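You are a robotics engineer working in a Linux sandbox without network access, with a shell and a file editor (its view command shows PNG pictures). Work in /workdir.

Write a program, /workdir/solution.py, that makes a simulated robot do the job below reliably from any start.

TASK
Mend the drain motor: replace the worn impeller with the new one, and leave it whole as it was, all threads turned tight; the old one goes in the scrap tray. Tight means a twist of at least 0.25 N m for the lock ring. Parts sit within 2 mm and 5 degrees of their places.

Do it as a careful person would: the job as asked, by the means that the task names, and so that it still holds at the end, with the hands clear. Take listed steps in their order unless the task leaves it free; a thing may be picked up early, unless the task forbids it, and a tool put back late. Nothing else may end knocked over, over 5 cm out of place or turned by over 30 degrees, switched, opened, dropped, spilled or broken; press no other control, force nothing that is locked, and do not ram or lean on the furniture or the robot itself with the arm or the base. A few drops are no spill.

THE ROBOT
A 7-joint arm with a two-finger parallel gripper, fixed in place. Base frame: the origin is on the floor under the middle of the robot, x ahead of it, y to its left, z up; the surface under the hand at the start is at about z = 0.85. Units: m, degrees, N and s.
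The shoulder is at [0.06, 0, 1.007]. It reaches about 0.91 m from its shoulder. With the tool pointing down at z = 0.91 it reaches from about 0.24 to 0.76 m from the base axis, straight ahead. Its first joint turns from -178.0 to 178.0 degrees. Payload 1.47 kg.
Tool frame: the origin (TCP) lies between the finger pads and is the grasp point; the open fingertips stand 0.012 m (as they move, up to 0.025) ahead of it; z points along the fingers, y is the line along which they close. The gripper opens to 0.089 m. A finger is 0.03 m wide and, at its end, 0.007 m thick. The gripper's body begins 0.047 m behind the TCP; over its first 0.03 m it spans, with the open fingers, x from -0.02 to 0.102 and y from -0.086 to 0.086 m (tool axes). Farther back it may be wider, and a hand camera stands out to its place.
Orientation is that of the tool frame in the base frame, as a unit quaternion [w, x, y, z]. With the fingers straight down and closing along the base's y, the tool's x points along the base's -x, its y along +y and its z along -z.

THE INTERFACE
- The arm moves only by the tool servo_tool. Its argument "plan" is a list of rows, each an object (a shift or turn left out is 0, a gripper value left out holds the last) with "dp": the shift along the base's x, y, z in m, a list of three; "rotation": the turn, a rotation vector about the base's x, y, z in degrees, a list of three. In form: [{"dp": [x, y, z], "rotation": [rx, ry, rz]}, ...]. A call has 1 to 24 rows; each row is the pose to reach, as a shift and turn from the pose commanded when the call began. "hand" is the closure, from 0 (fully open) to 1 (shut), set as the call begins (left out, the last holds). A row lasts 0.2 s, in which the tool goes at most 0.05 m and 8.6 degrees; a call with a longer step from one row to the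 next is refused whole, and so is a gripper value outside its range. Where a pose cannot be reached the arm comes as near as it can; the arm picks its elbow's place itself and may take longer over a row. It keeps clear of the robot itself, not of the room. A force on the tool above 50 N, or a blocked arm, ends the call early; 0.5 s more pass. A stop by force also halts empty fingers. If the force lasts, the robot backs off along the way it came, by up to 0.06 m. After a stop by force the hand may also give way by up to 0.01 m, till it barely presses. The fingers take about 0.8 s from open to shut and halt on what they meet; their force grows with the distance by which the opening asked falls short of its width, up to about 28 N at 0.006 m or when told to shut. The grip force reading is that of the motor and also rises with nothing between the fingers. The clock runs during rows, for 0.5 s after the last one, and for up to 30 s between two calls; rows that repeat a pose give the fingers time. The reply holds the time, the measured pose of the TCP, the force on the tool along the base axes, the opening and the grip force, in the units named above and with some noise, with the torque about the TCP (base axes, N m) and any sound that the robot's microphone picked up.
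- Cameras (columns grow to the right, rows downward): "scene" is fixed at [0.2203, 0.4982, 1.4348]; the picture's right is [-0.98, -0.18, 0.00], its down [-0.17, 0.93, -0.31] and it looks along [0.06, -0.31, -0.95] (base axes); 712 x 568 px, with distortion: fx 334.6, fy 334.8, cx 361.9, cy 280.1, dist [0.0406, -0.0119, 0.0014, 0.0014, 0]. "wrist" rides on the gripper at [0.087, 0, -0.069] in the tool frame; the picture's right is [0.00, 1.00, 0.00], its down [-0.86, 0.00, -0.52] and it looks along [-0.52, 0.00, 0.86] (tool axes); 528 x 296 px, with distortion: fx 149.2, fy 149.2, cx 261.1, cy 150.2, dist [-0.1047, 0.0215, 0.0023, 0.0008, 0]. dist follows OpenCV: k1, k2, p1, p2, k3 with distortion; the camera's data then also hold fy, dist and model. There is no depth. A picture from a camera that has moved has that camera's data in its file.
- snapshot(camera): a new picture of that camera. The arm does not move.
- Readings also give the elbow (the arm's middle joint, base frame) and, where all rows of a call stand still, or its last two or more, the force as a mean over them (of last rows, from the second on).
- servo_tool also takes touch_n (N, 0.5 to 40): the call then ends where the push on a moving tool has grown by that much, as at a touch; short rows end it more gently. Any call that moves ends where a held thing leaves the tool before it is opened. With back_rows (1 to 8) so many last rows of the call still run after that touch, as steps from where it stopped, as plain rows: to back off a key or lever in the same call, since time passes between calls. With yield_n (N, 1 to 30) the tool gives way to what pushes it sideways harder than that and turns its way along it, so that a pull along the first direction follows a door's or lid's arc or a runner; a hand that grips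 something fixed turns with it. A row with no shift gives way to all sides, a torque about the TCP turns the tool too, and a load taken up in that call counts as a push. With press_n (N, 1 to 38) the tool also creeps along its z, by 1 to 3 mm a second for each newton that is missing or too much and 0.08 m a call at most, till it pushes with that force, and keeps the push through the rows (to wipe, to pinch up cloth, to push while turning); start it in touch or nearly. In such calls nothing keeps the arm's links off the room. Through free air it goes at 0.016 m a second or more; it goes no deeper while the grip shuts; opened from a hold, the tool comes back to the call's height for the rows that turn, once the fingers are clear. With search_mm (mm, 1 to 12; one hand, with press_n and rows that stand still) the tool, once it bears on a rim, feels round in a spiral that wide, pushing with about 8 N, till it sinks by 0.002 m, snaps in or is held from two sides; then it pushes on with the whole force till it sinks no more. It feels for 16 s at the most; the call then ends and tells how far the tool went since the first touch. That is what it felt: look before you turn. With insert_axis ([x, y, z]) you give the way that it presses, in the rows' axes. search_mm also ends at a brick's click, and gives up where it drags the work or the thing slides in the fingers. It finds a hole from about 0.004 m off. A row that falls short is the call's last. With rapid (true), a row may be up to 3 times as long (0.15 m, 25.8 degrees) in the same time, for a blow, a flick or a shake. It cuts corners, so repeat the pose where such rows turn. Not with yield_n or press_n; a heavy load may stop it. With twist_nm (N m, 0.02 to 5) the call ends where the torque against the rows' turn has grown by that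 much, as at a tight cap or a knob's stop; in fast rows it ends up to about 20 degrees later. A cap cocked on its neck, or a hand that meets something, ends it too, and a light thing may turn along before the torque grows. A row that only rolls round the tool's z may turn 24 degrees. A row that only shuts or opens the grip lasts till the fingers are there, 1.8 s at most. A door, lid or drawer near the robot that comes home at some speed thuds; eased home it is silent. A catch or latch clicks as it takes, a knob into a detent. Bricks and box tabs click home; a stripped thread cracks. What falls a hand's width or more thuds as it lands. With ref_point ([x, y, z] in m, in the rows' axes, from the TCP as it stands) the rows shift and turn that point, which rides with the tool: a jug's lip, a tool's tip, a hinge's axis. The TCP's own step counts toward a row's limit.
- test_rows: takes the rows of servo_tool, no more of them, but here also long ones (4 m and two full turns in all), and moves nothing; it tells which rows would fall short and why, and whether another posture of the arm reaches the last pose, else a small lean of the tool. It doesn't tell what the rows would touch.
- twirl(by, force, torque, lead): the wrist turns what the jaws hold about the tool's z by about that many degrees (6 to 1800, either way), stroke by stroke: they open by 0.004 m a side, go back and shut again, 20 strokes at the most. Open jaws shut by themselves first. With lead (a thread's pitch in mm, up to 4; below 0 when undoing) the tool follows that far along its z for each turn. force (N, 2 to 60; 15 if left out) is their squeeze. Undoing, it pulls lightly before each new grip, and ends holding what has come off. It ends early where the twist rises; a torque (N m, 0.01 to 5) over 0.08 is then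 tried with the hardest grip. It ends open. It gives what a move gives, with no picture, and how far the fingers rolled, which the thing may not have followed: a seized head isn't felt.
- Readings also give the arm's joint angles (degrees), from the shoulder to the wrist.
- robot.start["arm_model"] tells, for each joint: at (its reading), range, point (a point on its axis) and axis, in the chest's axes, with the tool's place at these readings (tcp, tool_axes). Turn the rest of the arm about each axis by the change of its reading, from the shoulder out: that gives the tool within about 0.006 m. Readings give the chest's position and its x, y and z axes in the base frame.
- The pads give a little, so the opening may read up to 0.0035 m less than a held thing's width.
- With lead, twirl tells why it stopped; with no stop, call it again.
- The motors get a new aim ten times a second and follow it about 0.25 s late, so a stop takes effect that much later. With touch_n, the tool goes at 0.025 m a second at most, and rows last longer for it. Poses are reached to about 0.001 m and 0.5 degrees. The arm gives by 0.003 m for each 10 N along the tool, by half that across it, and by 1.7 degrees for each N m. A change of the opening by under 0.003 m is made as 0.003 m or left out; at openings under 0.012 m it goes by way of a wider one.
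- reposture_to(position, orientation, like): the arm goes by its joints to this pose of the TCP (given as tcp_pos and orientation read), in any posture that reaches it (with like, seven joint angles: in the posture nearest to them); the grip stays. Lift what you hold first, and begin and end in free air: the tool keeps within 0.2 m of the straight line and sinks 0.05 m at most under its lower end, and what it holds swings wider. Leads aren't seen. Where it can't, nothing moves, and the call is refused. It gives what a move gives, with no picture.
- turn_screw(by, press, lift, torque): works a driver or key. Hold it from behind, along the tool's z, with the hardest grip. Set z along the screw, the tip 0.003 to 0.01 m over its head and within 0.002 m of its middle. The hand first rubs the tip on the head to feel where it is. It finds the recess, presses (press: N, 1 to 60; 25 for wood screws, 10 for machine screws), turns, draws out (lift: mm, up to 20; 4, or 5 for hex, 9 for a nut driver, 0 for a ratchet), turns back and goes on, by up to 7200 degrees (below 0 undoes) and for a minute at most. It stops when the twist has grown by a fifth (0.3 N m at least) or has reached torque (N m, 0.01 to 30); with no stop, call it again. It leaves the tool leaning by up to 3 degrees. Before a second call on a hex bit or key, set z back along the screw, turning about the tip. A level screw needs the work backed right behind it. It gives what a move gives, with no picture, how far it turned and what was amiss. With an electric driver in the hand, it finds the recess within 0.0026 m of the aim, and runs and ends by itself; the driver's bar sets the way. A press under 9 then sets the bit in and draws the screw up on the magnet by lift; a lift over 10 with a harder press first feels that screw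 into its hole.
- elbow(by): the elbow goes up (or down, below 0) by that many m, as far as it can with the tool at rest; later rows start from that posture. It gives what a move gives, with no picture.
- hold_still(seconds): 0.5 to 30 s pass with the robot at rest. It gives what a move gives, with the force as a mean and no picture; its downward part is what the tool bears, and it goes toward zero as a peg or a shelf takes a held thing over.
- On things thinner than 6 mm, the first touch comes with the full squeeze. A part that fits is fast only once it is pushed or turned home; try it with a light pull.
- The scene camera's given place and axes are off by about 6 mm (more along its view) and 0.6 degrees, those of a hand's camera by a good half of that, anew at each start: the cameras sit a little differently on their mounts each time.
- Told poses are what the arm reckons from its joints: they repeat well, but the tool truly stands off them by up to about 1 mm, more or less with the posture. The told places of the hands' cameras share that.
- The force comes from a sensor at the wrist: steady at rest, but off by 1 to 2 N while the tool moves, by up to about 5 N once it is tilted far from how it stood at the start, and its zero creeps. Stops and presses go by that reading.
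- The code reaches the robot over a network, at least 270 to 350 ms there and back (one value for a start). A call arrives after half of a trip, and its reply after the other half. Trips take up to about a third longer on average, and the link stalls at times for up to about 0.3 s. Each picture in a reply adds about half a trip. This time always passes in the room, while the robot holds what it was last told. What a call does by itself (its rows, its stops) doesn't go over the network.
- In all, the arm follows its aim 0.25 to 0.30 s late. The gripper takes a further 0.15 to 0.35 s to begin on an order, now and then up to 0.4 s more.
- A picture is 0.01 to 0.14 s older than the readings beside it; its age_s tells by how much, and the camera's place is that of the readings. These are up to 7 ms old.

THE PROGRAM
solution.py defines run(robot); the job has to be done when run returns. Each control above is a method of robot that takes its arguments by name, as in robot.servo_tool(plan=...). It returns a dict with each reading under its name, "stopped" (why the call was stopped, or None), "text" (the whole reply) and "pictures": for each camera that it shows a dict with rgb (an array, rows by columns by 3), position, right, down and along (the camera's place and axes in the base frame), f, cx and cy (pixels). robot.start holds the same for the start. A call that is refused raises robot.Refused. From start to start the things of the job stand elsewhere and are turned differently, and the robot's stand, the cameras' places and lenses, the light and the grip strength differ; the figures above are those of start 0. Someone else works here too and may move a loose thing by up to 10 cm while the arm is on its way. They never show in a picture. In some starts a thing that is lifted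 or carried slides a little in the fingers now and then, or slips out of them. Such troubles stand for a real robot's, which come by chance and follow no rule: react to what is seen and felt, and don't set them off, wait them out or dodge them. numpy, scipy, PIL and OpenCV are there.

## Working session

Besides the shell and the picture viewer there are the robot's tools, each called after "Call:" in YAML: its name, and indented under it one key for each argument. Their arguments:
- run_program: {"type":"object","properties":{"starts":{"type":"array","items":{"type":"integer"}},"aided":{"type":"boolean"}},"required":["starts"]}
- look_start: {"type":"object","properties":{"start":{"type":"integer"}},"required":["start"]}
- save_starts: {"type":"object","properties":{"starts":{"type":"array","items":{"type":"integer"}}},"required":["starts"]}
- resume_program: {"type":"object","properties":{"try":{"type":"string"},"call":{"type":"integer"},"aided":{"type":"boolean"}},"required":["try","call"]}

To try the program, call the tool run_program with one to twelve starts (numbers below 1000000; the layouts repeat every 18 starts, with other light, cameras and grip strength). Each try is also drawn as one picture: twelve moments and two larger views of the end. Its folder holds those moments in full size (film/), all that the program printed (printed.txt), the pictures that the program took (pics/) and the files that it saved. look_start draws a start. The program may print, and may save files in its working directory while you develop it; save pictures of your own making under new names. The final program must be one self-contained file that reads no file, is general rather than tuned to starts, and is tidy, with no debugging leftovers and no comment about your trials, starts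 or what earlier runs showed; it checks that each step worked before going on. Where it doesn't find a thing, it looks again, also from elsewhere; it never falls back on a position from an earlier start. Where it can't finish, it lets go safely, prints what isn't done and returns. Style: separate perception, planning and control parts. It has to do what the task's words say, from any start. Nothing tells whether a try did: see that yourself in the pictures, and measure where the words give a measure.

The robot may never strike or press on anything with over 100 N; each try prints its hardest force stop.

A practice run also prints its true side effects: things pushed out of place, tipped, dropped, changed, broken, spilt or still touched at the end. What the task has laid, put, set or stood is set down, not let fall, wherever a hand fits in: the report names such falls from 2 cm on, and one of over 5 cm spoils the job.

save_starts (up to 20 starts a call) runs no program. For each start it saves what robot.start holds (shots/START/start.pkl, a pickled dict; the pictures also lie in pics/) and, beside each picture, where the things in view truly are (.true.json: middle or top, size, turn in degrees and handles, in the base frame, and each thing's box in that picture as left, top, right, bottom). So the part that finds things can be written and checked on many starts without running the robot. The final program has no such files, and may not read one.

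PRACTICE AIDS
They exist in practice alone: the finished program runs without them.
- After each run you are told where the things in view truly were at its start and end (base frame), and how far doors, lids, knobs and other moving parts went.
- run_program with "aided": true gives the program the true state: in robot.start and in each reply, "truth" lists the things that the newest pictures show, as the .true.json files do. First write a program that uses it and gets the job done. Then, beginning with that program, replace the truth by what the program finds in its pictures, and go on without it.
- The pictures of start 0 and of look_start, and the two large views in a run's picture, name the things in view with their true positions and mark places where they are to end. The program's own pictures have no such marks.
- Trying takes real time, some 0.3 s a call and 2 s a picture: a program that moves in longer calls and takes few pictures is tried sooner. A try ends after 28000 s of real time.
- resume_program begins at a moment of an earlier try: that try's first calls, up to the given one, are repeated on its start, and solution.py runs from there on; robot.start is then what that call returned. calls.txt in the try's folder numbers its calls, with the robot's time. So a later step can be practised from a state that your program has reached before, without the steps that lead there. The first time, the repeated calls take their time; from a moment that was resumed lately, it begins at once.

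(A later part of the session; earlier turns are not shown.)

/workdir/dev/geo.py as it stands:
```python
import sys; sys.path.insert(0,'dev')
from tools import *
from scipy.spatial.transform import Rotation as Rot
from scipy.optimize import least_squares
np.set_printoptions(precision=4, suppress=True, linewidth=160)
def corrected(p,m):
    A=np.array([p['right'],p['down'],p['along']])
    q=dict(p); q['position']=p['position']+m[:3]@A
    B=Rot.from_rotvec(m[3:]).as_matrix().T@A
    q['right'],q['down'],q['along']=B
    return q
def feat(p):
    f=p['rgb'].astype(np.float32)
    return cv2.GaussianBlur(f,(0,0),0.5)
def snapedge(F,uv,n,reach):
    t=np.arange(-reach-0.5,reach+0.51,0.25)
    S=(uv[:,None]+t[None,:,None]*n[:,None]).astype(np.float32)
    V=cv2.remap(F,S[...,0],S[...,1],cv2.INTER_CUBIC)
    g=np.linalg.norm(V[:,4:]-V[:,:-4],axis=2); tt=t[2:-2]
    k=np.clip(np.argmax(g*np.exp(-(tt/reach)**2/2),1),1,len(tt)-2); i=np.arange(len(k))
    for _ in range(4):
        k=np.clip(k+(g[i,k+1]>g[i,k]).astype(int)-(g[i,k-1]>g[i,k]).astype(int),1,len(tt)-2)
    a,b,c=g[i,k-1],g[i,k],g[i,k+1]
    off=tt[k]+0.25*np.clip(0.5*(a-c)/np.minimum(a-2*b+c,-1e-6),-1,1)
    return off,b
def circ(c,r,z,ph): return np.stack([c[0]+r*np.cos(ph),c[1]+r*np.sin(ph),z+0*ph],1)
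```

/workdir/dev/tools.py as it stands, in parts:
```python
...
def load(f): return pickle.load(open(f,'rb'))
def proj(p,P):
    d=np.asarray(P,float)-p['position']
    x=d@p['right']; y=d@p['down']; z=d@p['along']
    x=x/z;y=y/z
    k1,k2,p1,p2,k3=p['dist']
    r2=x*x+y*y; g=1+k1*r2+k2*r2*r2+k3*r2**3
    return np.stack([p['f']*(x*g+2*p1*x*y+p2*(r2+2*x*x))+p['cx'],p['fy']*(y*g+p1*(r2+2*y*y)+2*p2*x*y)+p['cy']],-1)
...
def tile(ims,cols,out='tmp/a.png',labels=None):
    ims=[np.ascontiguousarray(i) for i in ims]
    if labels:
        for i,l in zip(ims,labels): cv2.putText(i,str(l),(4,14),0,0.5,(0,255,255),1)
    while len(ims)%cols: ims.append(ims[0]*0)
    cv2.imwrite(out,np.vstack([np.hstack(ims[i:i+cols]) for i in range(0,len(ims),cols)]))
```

View /workdir/tmp/a.png

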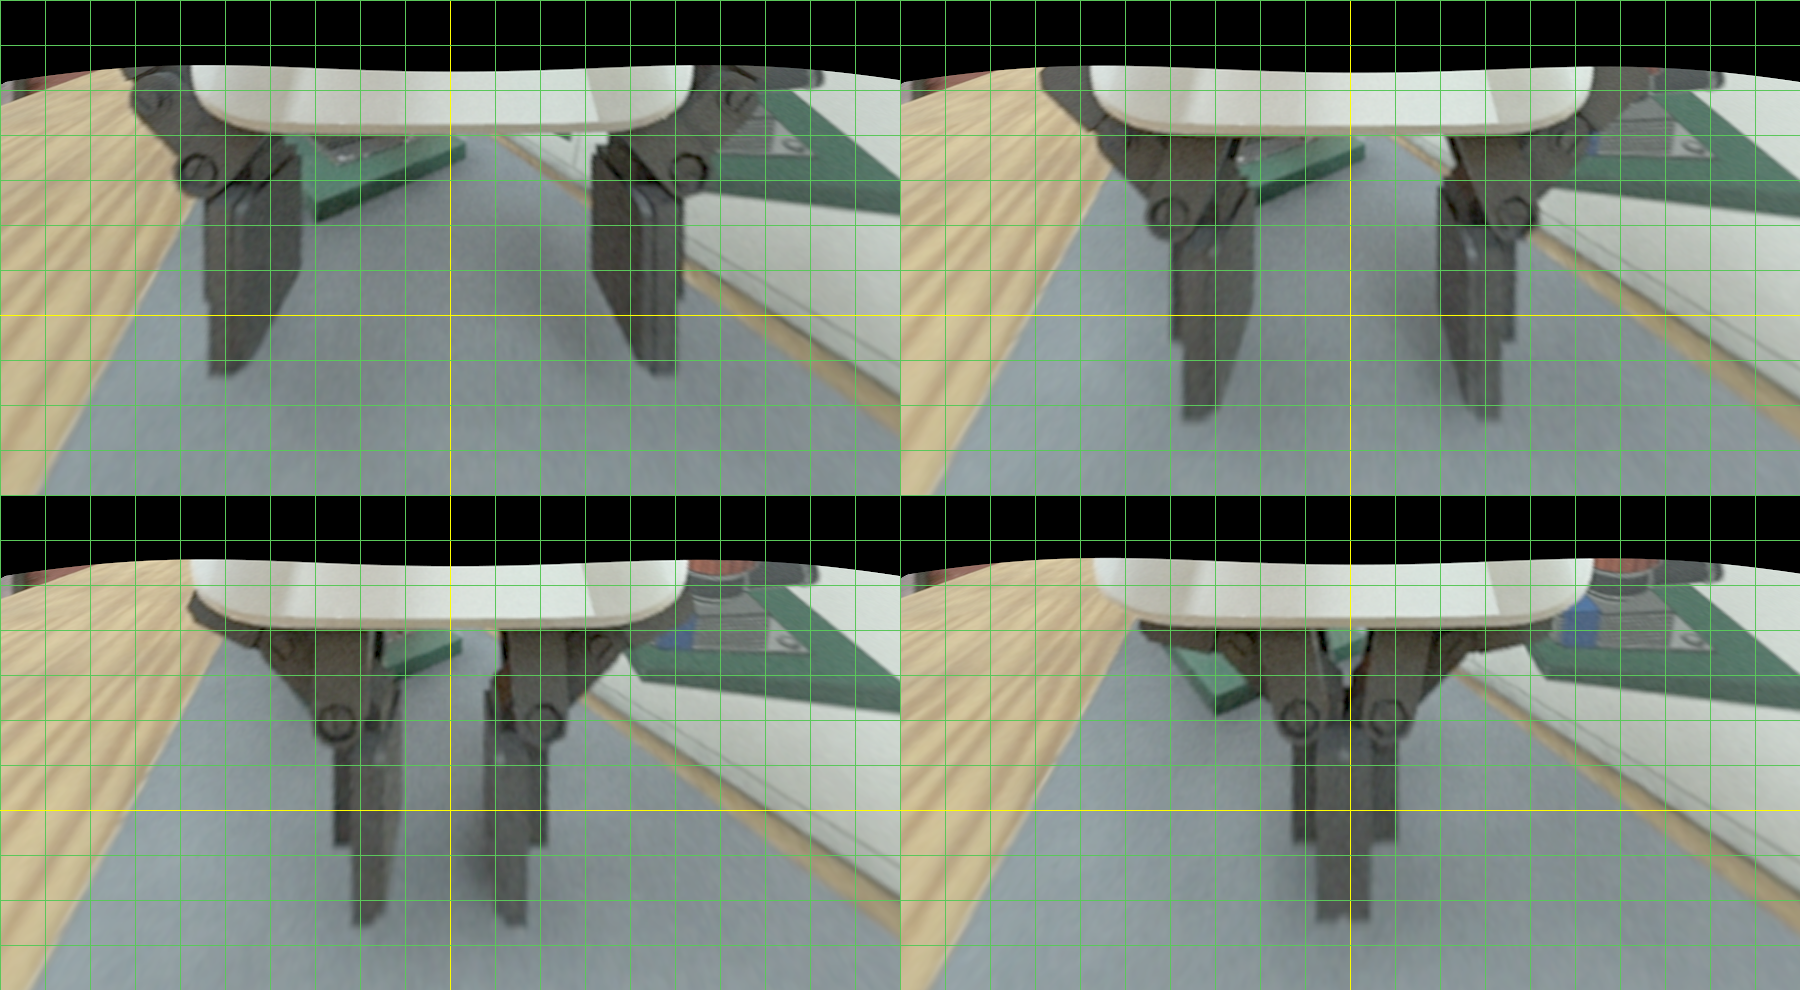

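```bash
cd /workdir; python3 - <<'E'
import sys,json; sys.path.insert(0,'dev')
from geo import *
def hd(a): return np.array([np.cos(np.radians(a)),np.sin(np.radians(a)),0])
def samp(p,P):
    uv=proj(p,np.atleast_2d(P)).astype(np.float32)
    v=cv2.remap(p['rgb'],uv[None,:,0],uv[None,:,1],cv2.INTER_LINEAR)[0]
    return np.median(v,0).astype(int)
ims=[]
for i in range(18):
    s=load(f'shots/{i}/start.pkl'); p=s['pictures']['wrist']
    T={}
    for c in ('scene','wrist'):
        for th in json.load(open(f'shots/{i}/pics/000_{c}.true.json'))['things']: T[th['name']]=th
    m=np.array(T['drain motor body']['centre']); y=T['drain motor body']['yaw']; m[2]=0.869
    base=samp(p,[m-0.042*hd(y+90)+t*hd(y) for t in np.linspace(-.05,.05,9)])
    m[2]=0.861; board=samp(p,[m+t*hd(135) for t in np.linspace(.09,.14,9)])
    wood=samp(p,[m-[0,0,.011]+t*hd(45)+u*hd(135) for t in np.linspace(-.2,-.16,9) for u in (-.05,0,.05)])
    m[2]=0.937; ring=samp(p,[m+0.024*hd(a) for a in range(150,300,10)])
    tray=samp(p,np.array(T['scrap']['top'])+np.random.randn(20,3)*[.008,.008,0])
    imp=samp(p,np.array(T['new impeller']['centre'])+np.random.randn(20,3)*.003)
    g=cv2.cvtColor(p['rgb'],cv2.COLOR_RGB2GRAY).astype(np.float32); n=np.median(np.abs(cv2.Laplacian(g,-1)))
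    print(i,'base',base,'board',board,'wood',wood,'ring',ring,'tray',tray,'imp',imp,'noise',n)
    ims.append(p['rgb'][...,::-1])
tile(ims[:16],4)
E
```

```text
0 base [56 95 81] board [ 91 106 113] wood [153 133  93] ring [165  78  41] tray [182  36  41] imp [168 181 174] noise 5.0
1 base [49 88 78] board [69 84 93] wood [140 128  98] ring [137  64  35] tray [160  34  39] imp [ 89 101 100] noise 6.0
2 base [ 63 101  88] board [107 124 129] wood [186 166 125] ring [155  68  33] tray [196  36  40] imp [154 162 149] noise 4.0
3 base [ 60 105  91] board [ 96 111 120] wood [169 141  94] ring [183  88  53] tray [201  40  46] imp [169 183 177] noise 6.0
4 base [ 59 100  88] board [ 92 109 114] wood [164 146 107] ring [191  87  47] tray [193  41  46] imp [127 139 133] noise 5.0
5 base [ 59 104  93] board [100 117 130] wood [170 152 113] ring [189  98  64] tray [189  38  46] imp [123 137 140] noise 3.0
6 base [ 66 112  98] board [101 118 128] wood [173 149 108] ring [165  81  51] tray [203  45  50] imp [138 152 150] noise 6.0
7 base [56 99 88] board [ 93 109 119] wood [153 132  95] ring [180  89  54] tray [191  39  45] imp [159 175 176] noise 5.0
8 base [51 87 75] board [ 83  96 102] wood [136 115  82] ring [150  70  40] tray [161  30  34] imp [125 138 133] noise 4.0
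9 base [ 74 121 109] board [113 134 144] wood [175 158 119] ring [214 108  66] tray [199  47  53] imp [122 141 136] noise 4.0
10 base [50 93 80] board [ 89 108 119] wood [143 125  88] ring [46 32 26] tray [189  39  44] imp [154 175 172] noise 3.0
11 base [53 95 86] board [ 90 104 114] wood [161 141  99] ring [165  82  54] tray [192  40  49] imp [160 177 174] noise 6.0
12 base [58 96 84] board [ 96 110 117] wood [160 139  97] ring [139  64  35] tray [174  32  35] imp [161 176 166] noise 8.0
13 base [ 59 100  89] board [ 97 112 123] wood [170 147 105] ring [171  85  55] tray [203  40  48] imp [165 183 183] noise 5.0
14 base [38 67 60] board [65 77 84] wood [117 103  76] ring [132  62  35] tray [122  20  23] imp [122 136 134] noise 4.0
15 base [ 74 123 111] board [120 138 152] wood [199 170 125] ring [194  89  66] tray [225  46  56] imp [203 218 219] noise 4.0
16 base [58 99 84] board [ 94 109 115] wood [162 141  98] ring [184  92  55] tray [197  44  49] imp [150 167 162] noise 6.0
17 base [50 81 72] board [ 85  94 100] wood [142 121  89] ring [164  74  42] tray [169  32  36] imp [136 145 141] noise 3.0
```

View /workdir/tmp/a.png

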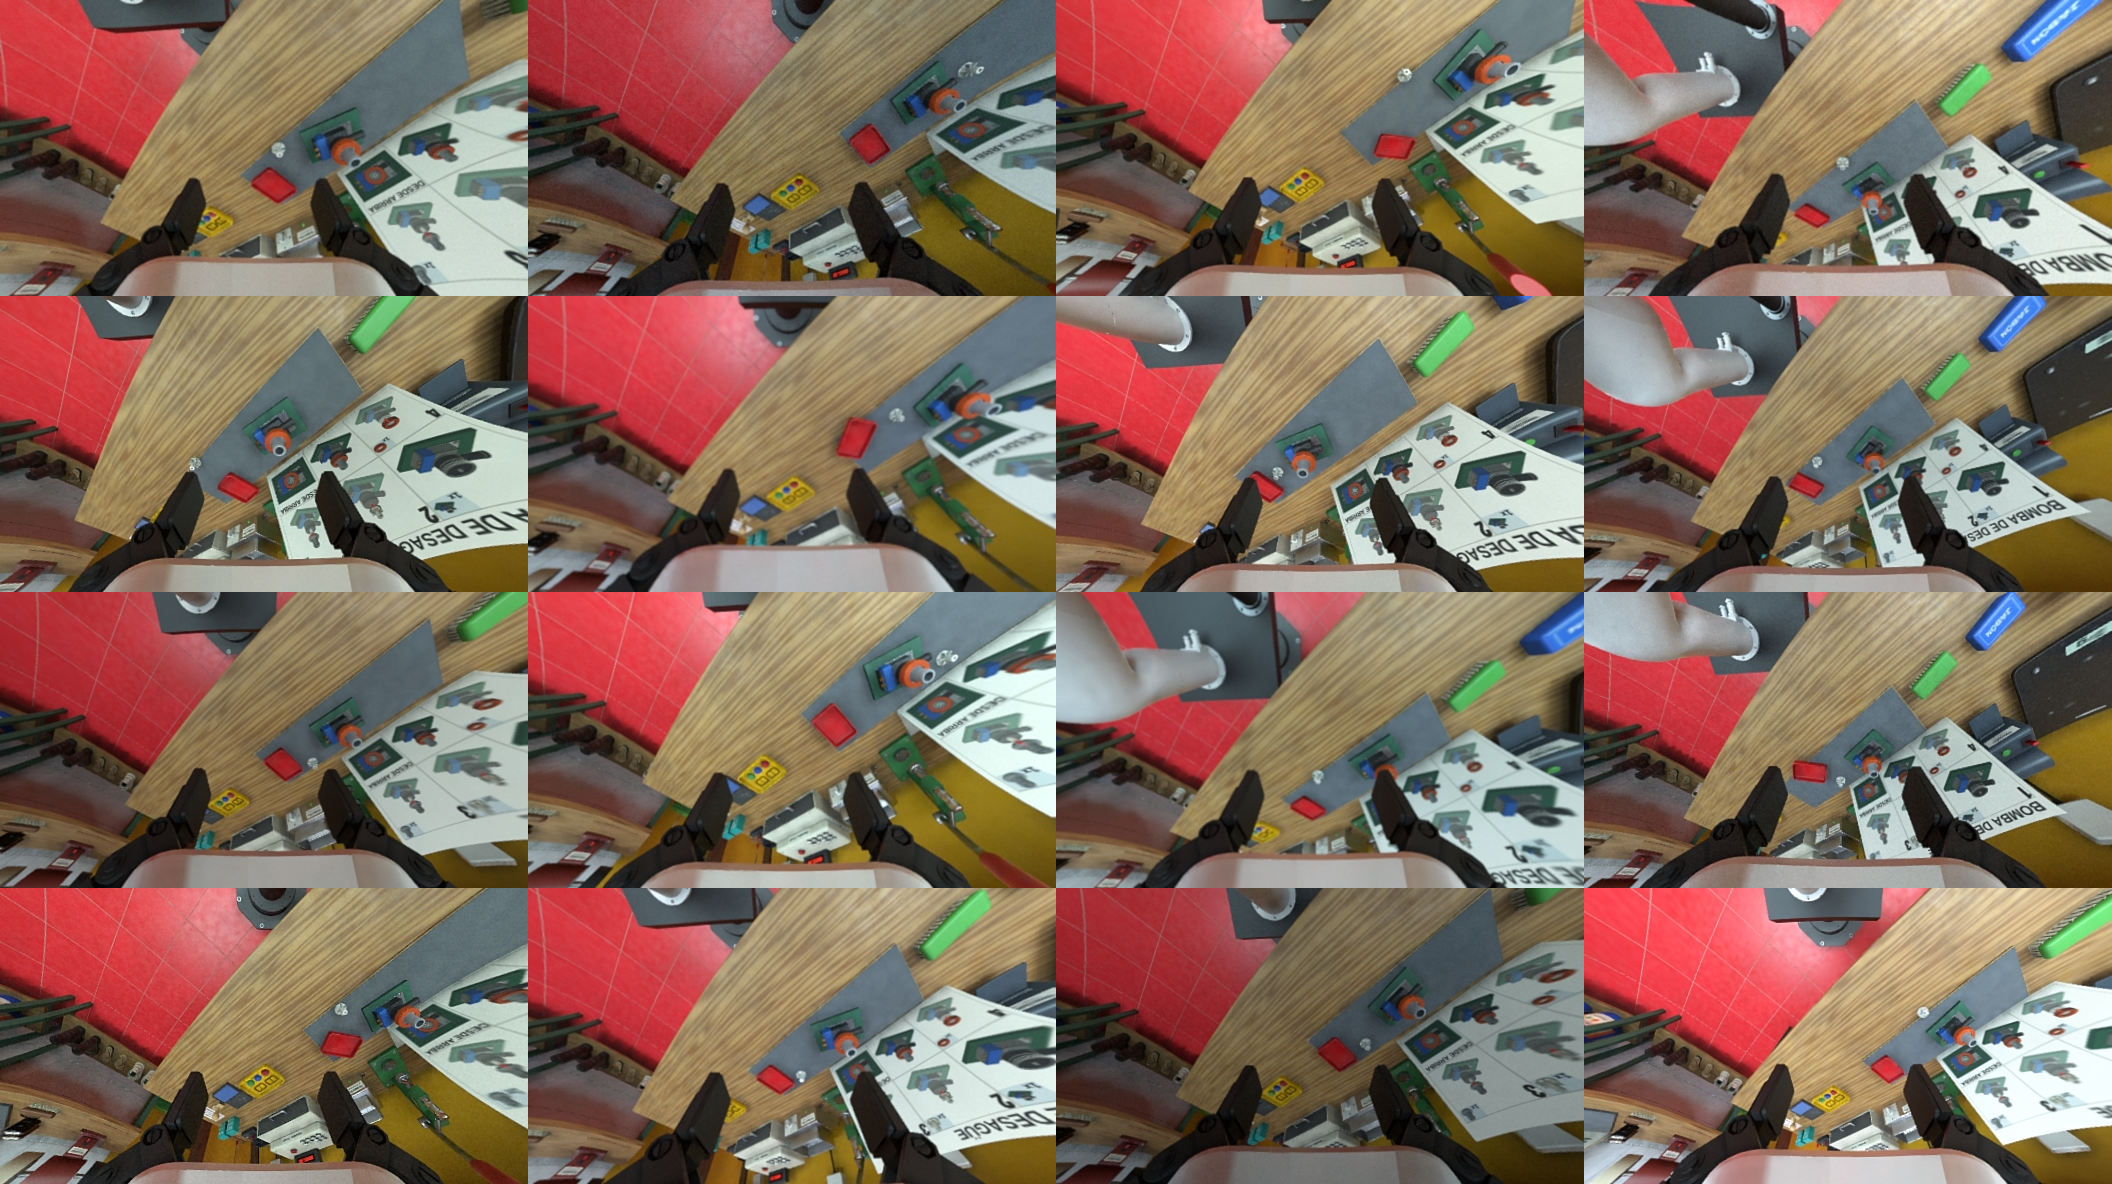

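```bash
cd /workdir; ls; ls dev src runs; cat src/10_geometry.py
```

```text
dev
pics
runs
shots
solution.py
src
start0
tmp
dev:
base.py
e1.py
e2.py
e3.py
e4.py
e5.py
e6.py
e7.py
e8.py
e9.py
geo.py
pp.sh
tools.py

runs:
002_start0
003_start0
004_start0
005_start0
006_start0
007_start0
008_start0
009_start0
010_start0
011_start1
012_start1
012_start2
012_start5

src:
10_geometry.py
"""Replaces the worn impeller of a drain motor.

The file has five parts: geometry (poses and the shapes of things), perception (finding
those shapes in pictures), planning (where the hand fits), control (moving and feeling)
and the job itself. Lengths are in metres and angles in degrees unless a name says otherwise.
"""
import cv2
import numpy as np
from scipy.optimize import least_squares
from scipy.spatial.transform import Rotation

# ======================================================================================
# Geometry
# ======================================================================================

MM = 0.001
UP = np.array([0.0, 0.0, 1.0])


def unit(v):
    v = np.asarray(v, float)
    return v / np.maximum(np.linalg.norm(v, axis=-1, keepdims=True), 1e-12)


def heading(degrees):
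    """The level unit vector that points that way."""
    return np.array([np.cos(np.radians(degrees)), np.sin(np.radians(degrees)), 0.0])


def bearing(v):
    return float(np.degrees(np.arctan2(v[1], v[0])))


def wrap(degrees, period=360.0):
    return (degrees + period / 2) % period - period / 2


def turn(axis, degrees):
    return Rotation.from_rotvec(unit(axis) * degrees, degrees=True).as_matrix()


def angle_between(a, b):
    return float(np.degrees(np.arccos(np.clip(unit(a) @ unit(b), -1, 1))))


def swing(a, b):
    """The least rotation that takes direction a to direction b."""
    axis = np.cross(a, b)
    if np.linalg.norm(axis) < 1e-9:
        axis = np.cross(a, [1.0, 0.1, 0.0])
    return turn(axis, angle_between(a, b))


def level_gap(a, b):
    return float(np.hypot(a[0] - b[0], a[1] - b[1]))


def at_height(point, z):
    return np.array([point[0], point[1], z])


class Pose:
    """A position p and a rotation matrix R."""

    def __init__(self, p, R=None):
        self.p = np.array(p, float)
        self.R = np.eye(3) if R is None else np.array(R, float)

    def __matmul__(self, other):
        return Pose(self.out(other.p), self.R @ other.R)

    def inverse(self):
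        return Pose(-self.p @ self.R, self.R.T)

    def out(self, points):
        return np.asarray(points) @ self.R.T + self.p

    def into(self, points):
        return (np.asarray(points) - self.p) @ self.R

    def shifted(self, by):
        return Pose(self.p + by, self.R)

    def toward(self, other, share):
        spin = Rotation.from_matrix(other.R @ self.R.T).as_rotvec()
        return Pose(self.p + share * (other.p - self.p),
                    Rotation.from_rotvec(share * spin).as_matrix() @ self.R)

    def angle_to(self, other):
        return float(np.degrees(Rotation.from_matrix(other.R @ self.R.T).magnitude()))

    @property
    def axis(self):
        return self.R[:, 2]

    @property
    def tilt(self):
        return angle_between(self.axis, UP)


class Lathe:
    """A turned solid about z. Its section is a counter-clockwise list of (r, z) in mm;
    a third entry marks a corner that shows as an edge even where it is no outline."""

    def __init__(self, section):
        self.section = np.array([corner[:2] for corner in section], float) * MM
        self.marked = np.array([len(corner) > 2 for corner in section])
        low, high = self.section[:, 1].min(), self.section[:, 1].max()
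        self.middle = np.array([0, 0, (low + high) / 2])
        self.radius = np.hypot(self.section[:, 0].max(), (high - low) / 2)
        self.cell, self.low = 0.1 * MM, low - MM
        cells = np.round((self.section - [0, self.low]) / self.cell).astype(np.int32)
        self.filled = np.zeros((cells[:, 1].max() + 10, cells[:, 0].max() + 10), np.uint8)
        cv2.fillPoly(self.filled, [cells], 1)
        self.filled = cv2.erode(self.filled, np.ones((5, 5), np.uint8)) > 0

    def contains(self, points):
        col = (np.hypot(points[..., 0], points[..., 1]) / self.cell).astype(int)
        row = ((points[..., 2] - self.low) / self.cell).astype(int)
        rows, cols = self.filled.shape
        return self.filled[np.clip(row, 0, rows - 1), np.minimum(col, cols - 1)]

    def edges(self, eye, spacing):
        """Points and tangents of the lines that an eye would see as edges, if unhidden."""
        side = np.roll(self.section, -1, axis=0) - self.section
        normal = unit(np.c_[side[:, 1], -side[:, 0]])
        eye_r, eye_angle = np.hypot(eye[0], eye[1]), np.arctan2(eye[1], eye[0])
        points, tangents = [], []
        for k, (r, z) in enumerate(self.section):
            if r == 0:
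                continue
            count = max(12, int(2 * np.pi * r / spacing))
            a = (np.arange(count) + 0.5) * 2 * np.pi / count
            faces = [n[0] * (eye_r * np.cos(a) - r) + n[1] * (eye[2] - z) > 0
                     for n in (normal[k - 1], normal[k])]
            convex = side[k - 1, 0] * side[k, 1] > side[k - 1, 1] * side[k, 0]
            shown = faces[0] | faces[1] if self.marked[k] else (faces[0] ^ faces[1]) & convex
            a = eye_angle + a[shown]
            points.append(np.c_[r * np.cos(a), r * np.sin(a), np.full(len(a), z)])
            tangents.append(np.c_[-np.sin(a), np.cos(a), 0 * a])
            if normal[k, 0] < 0.2:
                continue
            graze = (r - normal[k, 1] * (eye[2] - z) / normal[k, 0]) / max(eye_r, 1e-6)
            count = int(np.linalg.norm(side[k]) / spacing)
            if abs(graze) < 1 and count:
                rz = self.section[k] + np.outer((np.arange(count) + 0.5) / count, side[k])
                for a in (eye_angle - np.arccos(graze), eye_angle + np.arccos(graze)):
                    spread = np.array([[np.cos(a), np.sin(a), 0], [0, 0, 1]])
                    points.append(rz @ spread)
                    tangents.append(np.tile(unit(side[k] @ spread), (count, 1)))
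        return np.vstack(points), np.vstack(tangents)


class Box:
    """A block between two corners, given in mm."""

    def __init__(self, low, high):
        self.low, self.high = np.minimum(low, high) * MM, np.maximum(low, high) * MM
        self.middle, self.half = (self.low + self.high) / 2, (self.high - self.low) / 2
        self.radius = np.linalg.norm(self.half)

    def contains(self, points):
        return (np.abs(points - self.middle) < self.half - 0.2 * MM).all(axis=-1)

    def edges(self, eye, spacing):
        points, tangents = [np.zeros((0, 3))], [np.zeros((0, 3))]
        for k in range(3):
            i, j = (k + 1) % 3, (k + 2) % 3
            count = int(self.half[k] / spacing)
            for si, sj in ((1, 1), (1, -1), (-1, 1), (-1, -1)):
                if ((si * (eye[i] - self.middle[i]) > self.half[i])
                        != (sj * (eye[j] - self.middle[j]) > self.half[j])):
                    line = np.zeros((count, 3))
                    line[:, i], line[:, j], line[:, k] = si, sj, np.linspace(-0.9, 0.9, count)
                    points.append(self.middle + line * self.half)
                    tangents.append(np.tile(np.eye(3)[k], (count, 1)))
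        return np.vstack(points), np.vstack(tangents)

    def skin(self, spacing):
        """Points all over its faces."""
        lines = [np.linspace(-1, 1, int(np.ceil(2 * h / spacing)) + 1) for h in self.half]
        grid = np.stack(np.meshgrid(*lines), axis=-1).reshape(-1, 3)
        return self.middle + grid[np.abs(grid).max(axis=1) == 1] * self.half


def hidden_by(solid, points, eye):
    """Which points the solid hides from the eye; all are in the solid's frame."""
    way = unit(eye - points)
    nearest = ((solid.middle - points) * way).sum(axis=1)
    slack = solid.radius ** 2 - ((solid.middle - points) ** 2).sum(axis=1) + nearest ** 2
    chord = np.sqrt(np.maximum(slack, 0))
    crossing = (slack > 0) & (nearest + chord > MM)
    start, end = np.maximum(nearest - chord, 0.5 * MM)[crossing], (nearest + chord)[crossing]
    steps = start[:, None] + np.outer(end - start, np.linspace(0, 1, 40))
    hidden = np.zeros(len(points), bool)
    hidden[crossing] = solid.contains(
        points[crossing, None] + steps[..., None] * way[crossing, None]).any(axis=1)
    return hidden
```

```bash
cd /workdir; cat dev/base.py; cat dev/tools.py; cat dev/e9.py; cat dev/pp.sh; cat dev/geo.py
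```

```text
import numpy as np, cv2, pickle
from scipy.spatial.transform import Rotation as Rot
np.set_printoptions(precision=4, suppress=True, linewidth=160)

def quat_R(q):
    return Rot.from_quat([q[1], q[2], q[3], q[0]]).as_matrix()

def down_R(yaw, pitch=0.0):
    """yaw: heading in which the camera looks; pitch>0 swings the fingers forward."""
    R0 = np.array([[-1, 0, 0], [0, 1, 0], [0, 0, -1.0]])
    return Rot.from_euler('z', yaw, degrees=True).as_matrix() @ Rot.from_euler('y', -pitch, degrees=True).as_matrix() @ R0

class Arm:
    def __init__(s, robot):
        s.r = robot
        s.last = robot.start
        s.p = np.array(robot.start['tcp_pos'], float)
        s.R = quat_R(robot.start['orientation'])
        s.truth = {}
        s.note(robot.start)
        s.n = 0
    def note(s, rep):
        s.last = rep
        for t in rep.get('truth', []) or []:
            if isinstance(t, dict): s.truth[t['name']] = t
        return rep
    def sync(s):
        s.p = np.array(s.last['tcp_pos'], float); s.R = quat_R(s.last['orientation'])
    def move(s, p=None, R=None, step=0.04, rstep=8.0, hold=0, **kw):
        p = s.p if p is None else np.array(p, float)
        R = s.R if R is None else R
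        d = p - s.p
        rv = Rot.from_matrix(R @ s.R.T).as_rotvec(degrees=True)
        n = int(max(1, np.ceil(np.linalg.norm(d) / step), np.ceil(np.linalg.norm(rv) / rstep)))
        k = 0
        while k < n:
            m = min(24 - hold, n - k)
            rows = [{'dp': (d * (i + 1) / n).tolist(), 'rotation': (rv * (i + 1) / n).tolist()} for i in range(m)]
            k += m
            if k == n: rows += [rows[-1]] * hold
            rep = s.note(s.r.servo_tool(plan=rows, **kw))
            if rep['stopped']:
                print('STOP', rep['stopped']); s.sync(); return rep
        s.p, s.R = p, R
        e = np.linalg.norm(np.array(rep['tcp_pos']) - p); er = Rot.from_matrix(quat_R(rep['orientation']) @ R.T).magnitude() * 57.3
        if e > 0.004 or er > 2.5:
            print('SHORT', e, er, rep['text']); s.sync()
        return rep
    def grip(s, width, rows=1):
        return s.note(s.r.servo_tool(plan=[{'dp': [0, 0, 0]}] * rows, hand=float(np.clip(1 - width / 0.089, 0, 1))))
    def snap(s, name, cam='wrist'):
        last = s.last
        rep = s.note(s.r.snapshot(camera=cam)); s.last = last
        pic = dict(rep['pictures'][cam]); pic['tcp'] = last['tcp_pos']; pic['q'] = last['orientation']; pic['truth'] = dict(s.truth); pic['width']=last['gripper_width']
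        pickle.dump(pic, open(f'{name}.pkl', 'wb'))
        return pic
    def say(s, tag=''):
        l = s.last
        print(tag, 't', l['time'], 'p', l['tcp_pos'], 'q', l['orientation'], 'F', l['force'], 'T', l['ft_torque'], 'w', l['gripper_width'], 'g', l['grasp_force'], 'j', l['joint angles'], l['stopped'])
    def cam_at(s, target, dist, yaw, pitch=0):
        R = down_R(yaw, pitch)
        c = np.array([0.087, 0, -0.069]); a = np.array([-0.5183, 0, 0.8551])
        return np.array(target) - R @ (c + a * dist), R
def tr(a,*names):
    for n in names:
        t=a.truth.get(n); print('   ',n,t and (t['centre'],t['yaw'],t['tilt'],t['foot_top_z']))
def short(rep):
    print(' | '.join(l for l in rep['text'].split('\n') if not l.startswith(('chest','elbow','truth'))))
def quat_of(R):
    q=Rot.from_matrix(R).as_quat(); return [float(q[3]),*map(float,q[:3])]
def brief(rep,tag=''):
    R=quat_R(rep['orientation']); yaw=np.degrees(np.arctan2(-R[1,0],-R[0,0]))
    print(tag,'t',rep['time'],rep['tcp_pos'],'yaw %.1f'%yaw,'F',rep.get('mean force',rep['force']),'T',rep['ft_torque'],'w',rep['gripper_width'],'j',np.round(rep['joint angles']).astype(int).tolist(),(rep['stopped'] or '')[:60], [l for l in rep['text'].split('\n') if l.startswith(('sound','heard','the tool went'))])
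import sys,pickle,cv2,numpy as np
def load(f): return pickle.load(open(f,'rb'))
def proj(p,P):
    d=np.asarray(P,float)-p['position']
    x=d@p['right']; y=d@p['down']; z=d@p['along']
    x=x/z;y=y/z
    k1,k2,p1,p2,k3=p['dist']
    r2=x*x+y*y; g=1+k1*r2+k2*r2*r2+k3*r2**3
    return np.stack([p['f']*(x*g+2*p1*x*y+p2*(r2+2*x*x))+p['cx'],p['fy']*(y*g+p1*(r2+2*y*y)+2*p2*x*y)+p['cy']],-1)
def aim(p,P,half=0.04,n=450,up=(0,0,1)):
    """virtual pinhole view toward P, half-width in m at P"""
    P=np.asarray(P,float); a=P-p['position']; a/=np.linalg.norm(a)
    r=np.cross(a,up)
    if np.linalg.norm(r)<0.15: r=-np.asarray(p['right'])+a*(a@p['right'])
    r/=np.linalg.norm(r); d=np.cross(a,r)
    t=np.linspace(-half,half,n); X,Y=np.meshgrid(t,t)
    uv=proj(p,P+X[...,None]*r+Y[...,None]*d).astype(np.float32)
    return cv2.remap(p['rgb'][...,::-1].copy(),uv[...,0],uv[...,1],cv2.INTER_CUBIC)
def tile(ims,cols,out='tmp/a.png',labels=None):
    ims=[np.ascontiguousarray(i) for i in ims]
    if labels:
        for i,l in zip(ims,labels): cv2.putText(i,str(l),(4,14),0,0.5,(0,255,255),1)
    while len(ims)%cols: ims.append(ims[0]*0)
    cv2.imwrite(out,np.vstack([np.hstack(ims[i:i+cols]) for i in range(0,len(ims),cols)]))
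def hd(y): return np.array([np.cos(np.radians(y)),np.sin(np.radians(y))])
def run(robot):
    a = Arm(robot)
    m = np.array(a.truth['lock ring']['centre'])[:2]
    az=np.degrees(np.arctan2(m[1],m[0]-0.06)); Y=az-55
    P=np.array([0.06+0.45*np.cos(np.radians(az)),0.45*np.sin(np.radians(az)),1.1])
    rep=a.note(robot.reposture_to(position=P.tolist(),orientation=quat_of(down_R(Y)),like=[az,5,0,90,0,85,az-Y-180])); a.sync()
    a.snap('survey')
    def views(name,c,z,L):
        for k,(dy,dz,off) in enumerate(L):
            p=c+off*hd(Y+dy)
            a.move([*p,max(z+dz,0.995)],down_R(Y+dy)); a.move([*p,z+dz],hold=1); a.snap(f'{name}{k}')
            a.move([*p,max(z+dz,0.995)])
    L=[(40,0.02,0),(0,0.03,0.06),(-60,0.02,0),(0,-0.01,0)]
    views('cal',m,0.975,L)
    def C(n): return np.array(a.truth[n]['centre'])[:2]
    views('new',C('new impeller'),0.90,[(40,0.03,0),(0,0.05,0.06),(-50,0.03,0),(0,0.02,0)])
    a.move([*m,1.0],down_R(Y)); a.grip(0.07); a.move([*m,0.9495]); a.grip(0)
    for k in range(3):
        rep=a.note(robot.twirl(by=-1400, force=28, torque=1.0, lead=-3)); a.sync()
        if 'come off' in rep['text']: break
    a.move(a.p+[0,0,0.05],step=0.02); a.snap('ringheld'); a.move(R=down_R(Y))
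    s1=m-0.16*hd(45)+0.07*hd(135); s2=m-0.16*hd(45)-0.02*hd(135)
    a.move([*s1,a.p[2]]); a.move([*s1,0.882]); a.snap('ringheld2'); brief(a.move([*s1,0.86],step=0.002,touch_n=3),'ring down'); a.grip(0.075); a.move(a.p+[0,0,0.03])
    views('ring',C('lock ring'),0.88,[(40,0.02,0),(0,0.03,0.06),(-50,0.02,0)])
    a.move([*m,1.02],down_R(Y)); views('covon',m,0.975,L[:3])
    a.move([*m,1.0],down_R(Y)); a.grip(0.045); a.move([*m,0.978],hold=1); a.grip(0); a.move([*m,1.02],step=0.02); a.snap('covheld')
    a.move([*s2,a.p[2]]); a.move([*s2,0.905]); a.snap('covheld2'); brief(a.move([*s2,0.88],step=0.002,touch_n=3),'cover down'); a.grip(0.075); a.move(a.p+[0,0,0.03])
    views('cov',C('pump cover'),0.90,[(40,0.02,0),(0,0.03,0.06),(-50,0.02,0)])
    views('wornon',m,0.955,L[:3])
    a.move([*m,1.0],down_R(Y)); a.grip(0.035); a.move([*m,0.965],hold=1); a.grip(0); a.snap('worngrip'); a.move([*m,1.0],step=0.02); a.snap('wornheld')
    t=np.array(a.truth['scrap']['top'])[:2]
    a.move([*t,1.0]); a.move([*t,0.915]); brief(a.move([*t,0.89],step=0.002,touch_n=3),'worn down'); a.grip(0.035); a.move(a.p+[0,0,0.03]); a.grip(0.089); a.snap('worntray')
    a.move([*t,1.0]); views('shaft',m,0.94,L[:3])
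    tr(a,'new impeller','worn impeller','pump cover','lock ring','drain motor body')
    if a.truth['new impeller']['tilt']>5: return
    n=C('new impeller')
    a.move([*n,1.0],down_R(Y)); a.grip(0.035); a.move([*n,0.903],hold=1); a.grip(0); a.snap('newgrip'); a.move([*n,1.0]); a.move([*m,1.0]); a.snap('newheld'); tr(a,'new impeller')
    for dx,dy in [(0,0),(0.8,0),(1.6,0),(-0.8,0),(-1.6,0),(0,0.8),(0,1.6),(0,-0.8),(0,-1.6)]:
        p=m+np.array([dx,dy])/1000
        a.move([*p,0.987],down_R(Y),hold=2); brief(a.move([*p,0.96],step=0.002,touch_n=4),f'try {dx} {dy}')
        a.move([a.p[0],a.p[1],0.987])
    p=m+[0.0025,0]
    a.move([*p,0.987],down_R(Y),hold=2); brief(a.move([*p,0.96],step=0.002,touch_n=3),f'off')
    rep=a.note(robot.servo_tool(plan=[{'dp':[0,0,0]}]*4,press_n=8,search_mm=4)); short(rep); a.sync(); a.snap('newin'); tr(a,'new impeller','drain motor body')
    brief(a.move(a.p+[0,0,0.002],hold=2)); brief(a.grip(0.035))
#!/bin/bash
grep -v -e ^chest -e ^elbow -e "^joint" -e ^orient -e ^force -e ^ft_ -e ^grip -e ^grasp $1/printed.txt | sed 's/| joint angles[^|]*|//; s/joints allow[^|]*//; s/; the commanded pose now lies.*//' | cut -c1-420
import sys; sys.path.insert(0,'dev')
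from tools import *
from scipy.spatial.transform import Rotation as Rot
from scipy.optimize import least_squares
np.set_printoptions(precision=4, suppress=True, linewidth=160)
def corrected(p,m):
    A=np.array([p['right'],p['down'],p['along']])
    q=dict(p); q['position']=p['position']+m[:3]@A
    B=Rot.from_rotvec(m[3:]).as_matrix().T@A
    q['right'],q['down'],q['along']=B
    return q
def feat(p):
    f=p['rgb'].astype(np.float32)
    return cv2.GaussianBlur(f,(0,0),0.5)
def snapedge(F,uv,n,reach):
    t=np.arange(-reach-0.5,reach+0.51,0.25)
    S=(uv[:,None]+t[None,:,None]*n[:,None]).astype(np.float32)
    V=cv2.remap(F,S[...,0],S[...,1],cv2.INTER_CUBIC)
    g=np.linalg.norm(V[:,4:]-V[:,:-4],axis=2); tt=t[2:-2]
    k=np.clip(np.argmax(g*np.exp(-(tt/reach)**2/2),1),1,len(tt)-2); i=np.arange(len(k))
    for _ in range(4):
        k=np.clip(k+(g[i,k+1]>g[i,k]).astype(int)-(g[i,k-1]>g[i,k]).astype(int),1,len(tt)-2)
    a,b,c=g[i,k-1],g[i,k],g[i,k+1]
    off=tt[k]+0.25*np.clip(0.5*(a-c)/np.minimum(a-2*b+c,-1e-6),-1,1)
    return off,b
def circ(c,r,z,ph): return np.stack([c[0]+r*np.cos(ph),c[1]+r*np.sin(ph),z+0*ph],1)
```

```bash
cd /workdir; cat shots/0/pics/*wrist.true.json | head -c 4000; echo; python -c "
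import sys; sys.path.insert(0,'dev')
from tools import *
import numpy as np
names=['survey','cal0','cal1','cal2','cal3','new0','new3','ringheld','ring0']
ims=[load(f'runs/012_start1/{n}.pkl')['rgb'][...,::-1] for n in names]
tile(ims,3,labels=names)
"
```

```text
{"time_s": 0.0, "things": [{"name": "drain motor body", "centre": [0.419, 0.479, 0.901], "size": [0.14, 0.1, 0.08], "yaw": -62.0, "tilt": 0, "foot_top_z": [0.861, 0.941], "box": [299, 106, 365, 163]}, {"name": "new impeller", "centre": [0.454, 0.348, 0.876], "size": [0.034, 0.034, 0.031], "yaw": -135.0, "tilt": 0, "foot_top_z": [0.861, 0.892], "box": [272, 142, 285, 157]}, {"name": "pump cover", "centre": [0.419, 0.479, 0.952], "size": [0.047, 0.047, 0.043], "yaw": -62.0, "tilt": 0, "foot_top_z": [0.931, 0.974], "box": [340, 147, 363, 169]}, {"name": "lock ring", "centre": [0.419, 0.479, 0.935], "size": [0.056, 0.056, 0.017], "yaw": -62.0, "tilt": 0, "foot_top_z": [0.927, 0.944], "box": [331, 138, 361, 165]}, {"name": "worn impeller", "centre": [0.419, 0.479, 0.938], "size": [0.034, 0.034, 0.031], "yaw": -62.0, "tilt": 0, "foot_top_z": [0.923, 0.954]}, {"name": "scrap", "top": [0.576, 0.342, 0.865], "size": [0.074, 0.114], "yaw": -44.0}, {"name": "drain motor board", "centre": [0.409, 0.502, 0.855], "size": [0.56, 0.19, 0.011], "yaw": -44.0, "tilt": 0, "foot_top_z": [0.85, 0.861], "box": [239, -19, 483, 205]}, {"name": "scrap tray", "centre": [0.576, 0.342, 0.872], "size": [0.08, 0.12, 0.022], "yaw": -44.0, "tilt": 0, "foot_top_z": [0.861, 0.883], "box": [251, 167, 297, 204]}, {"name": "leaflet", "centre": [0.436, 0.719, 0.997], "size": [0.42, 0.121, 0.295], "yaw": -45.0, "tilt": 0, "foot_top_z": [0.85, 1.145], "box": [330, 32, 779, 413]}]}
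```

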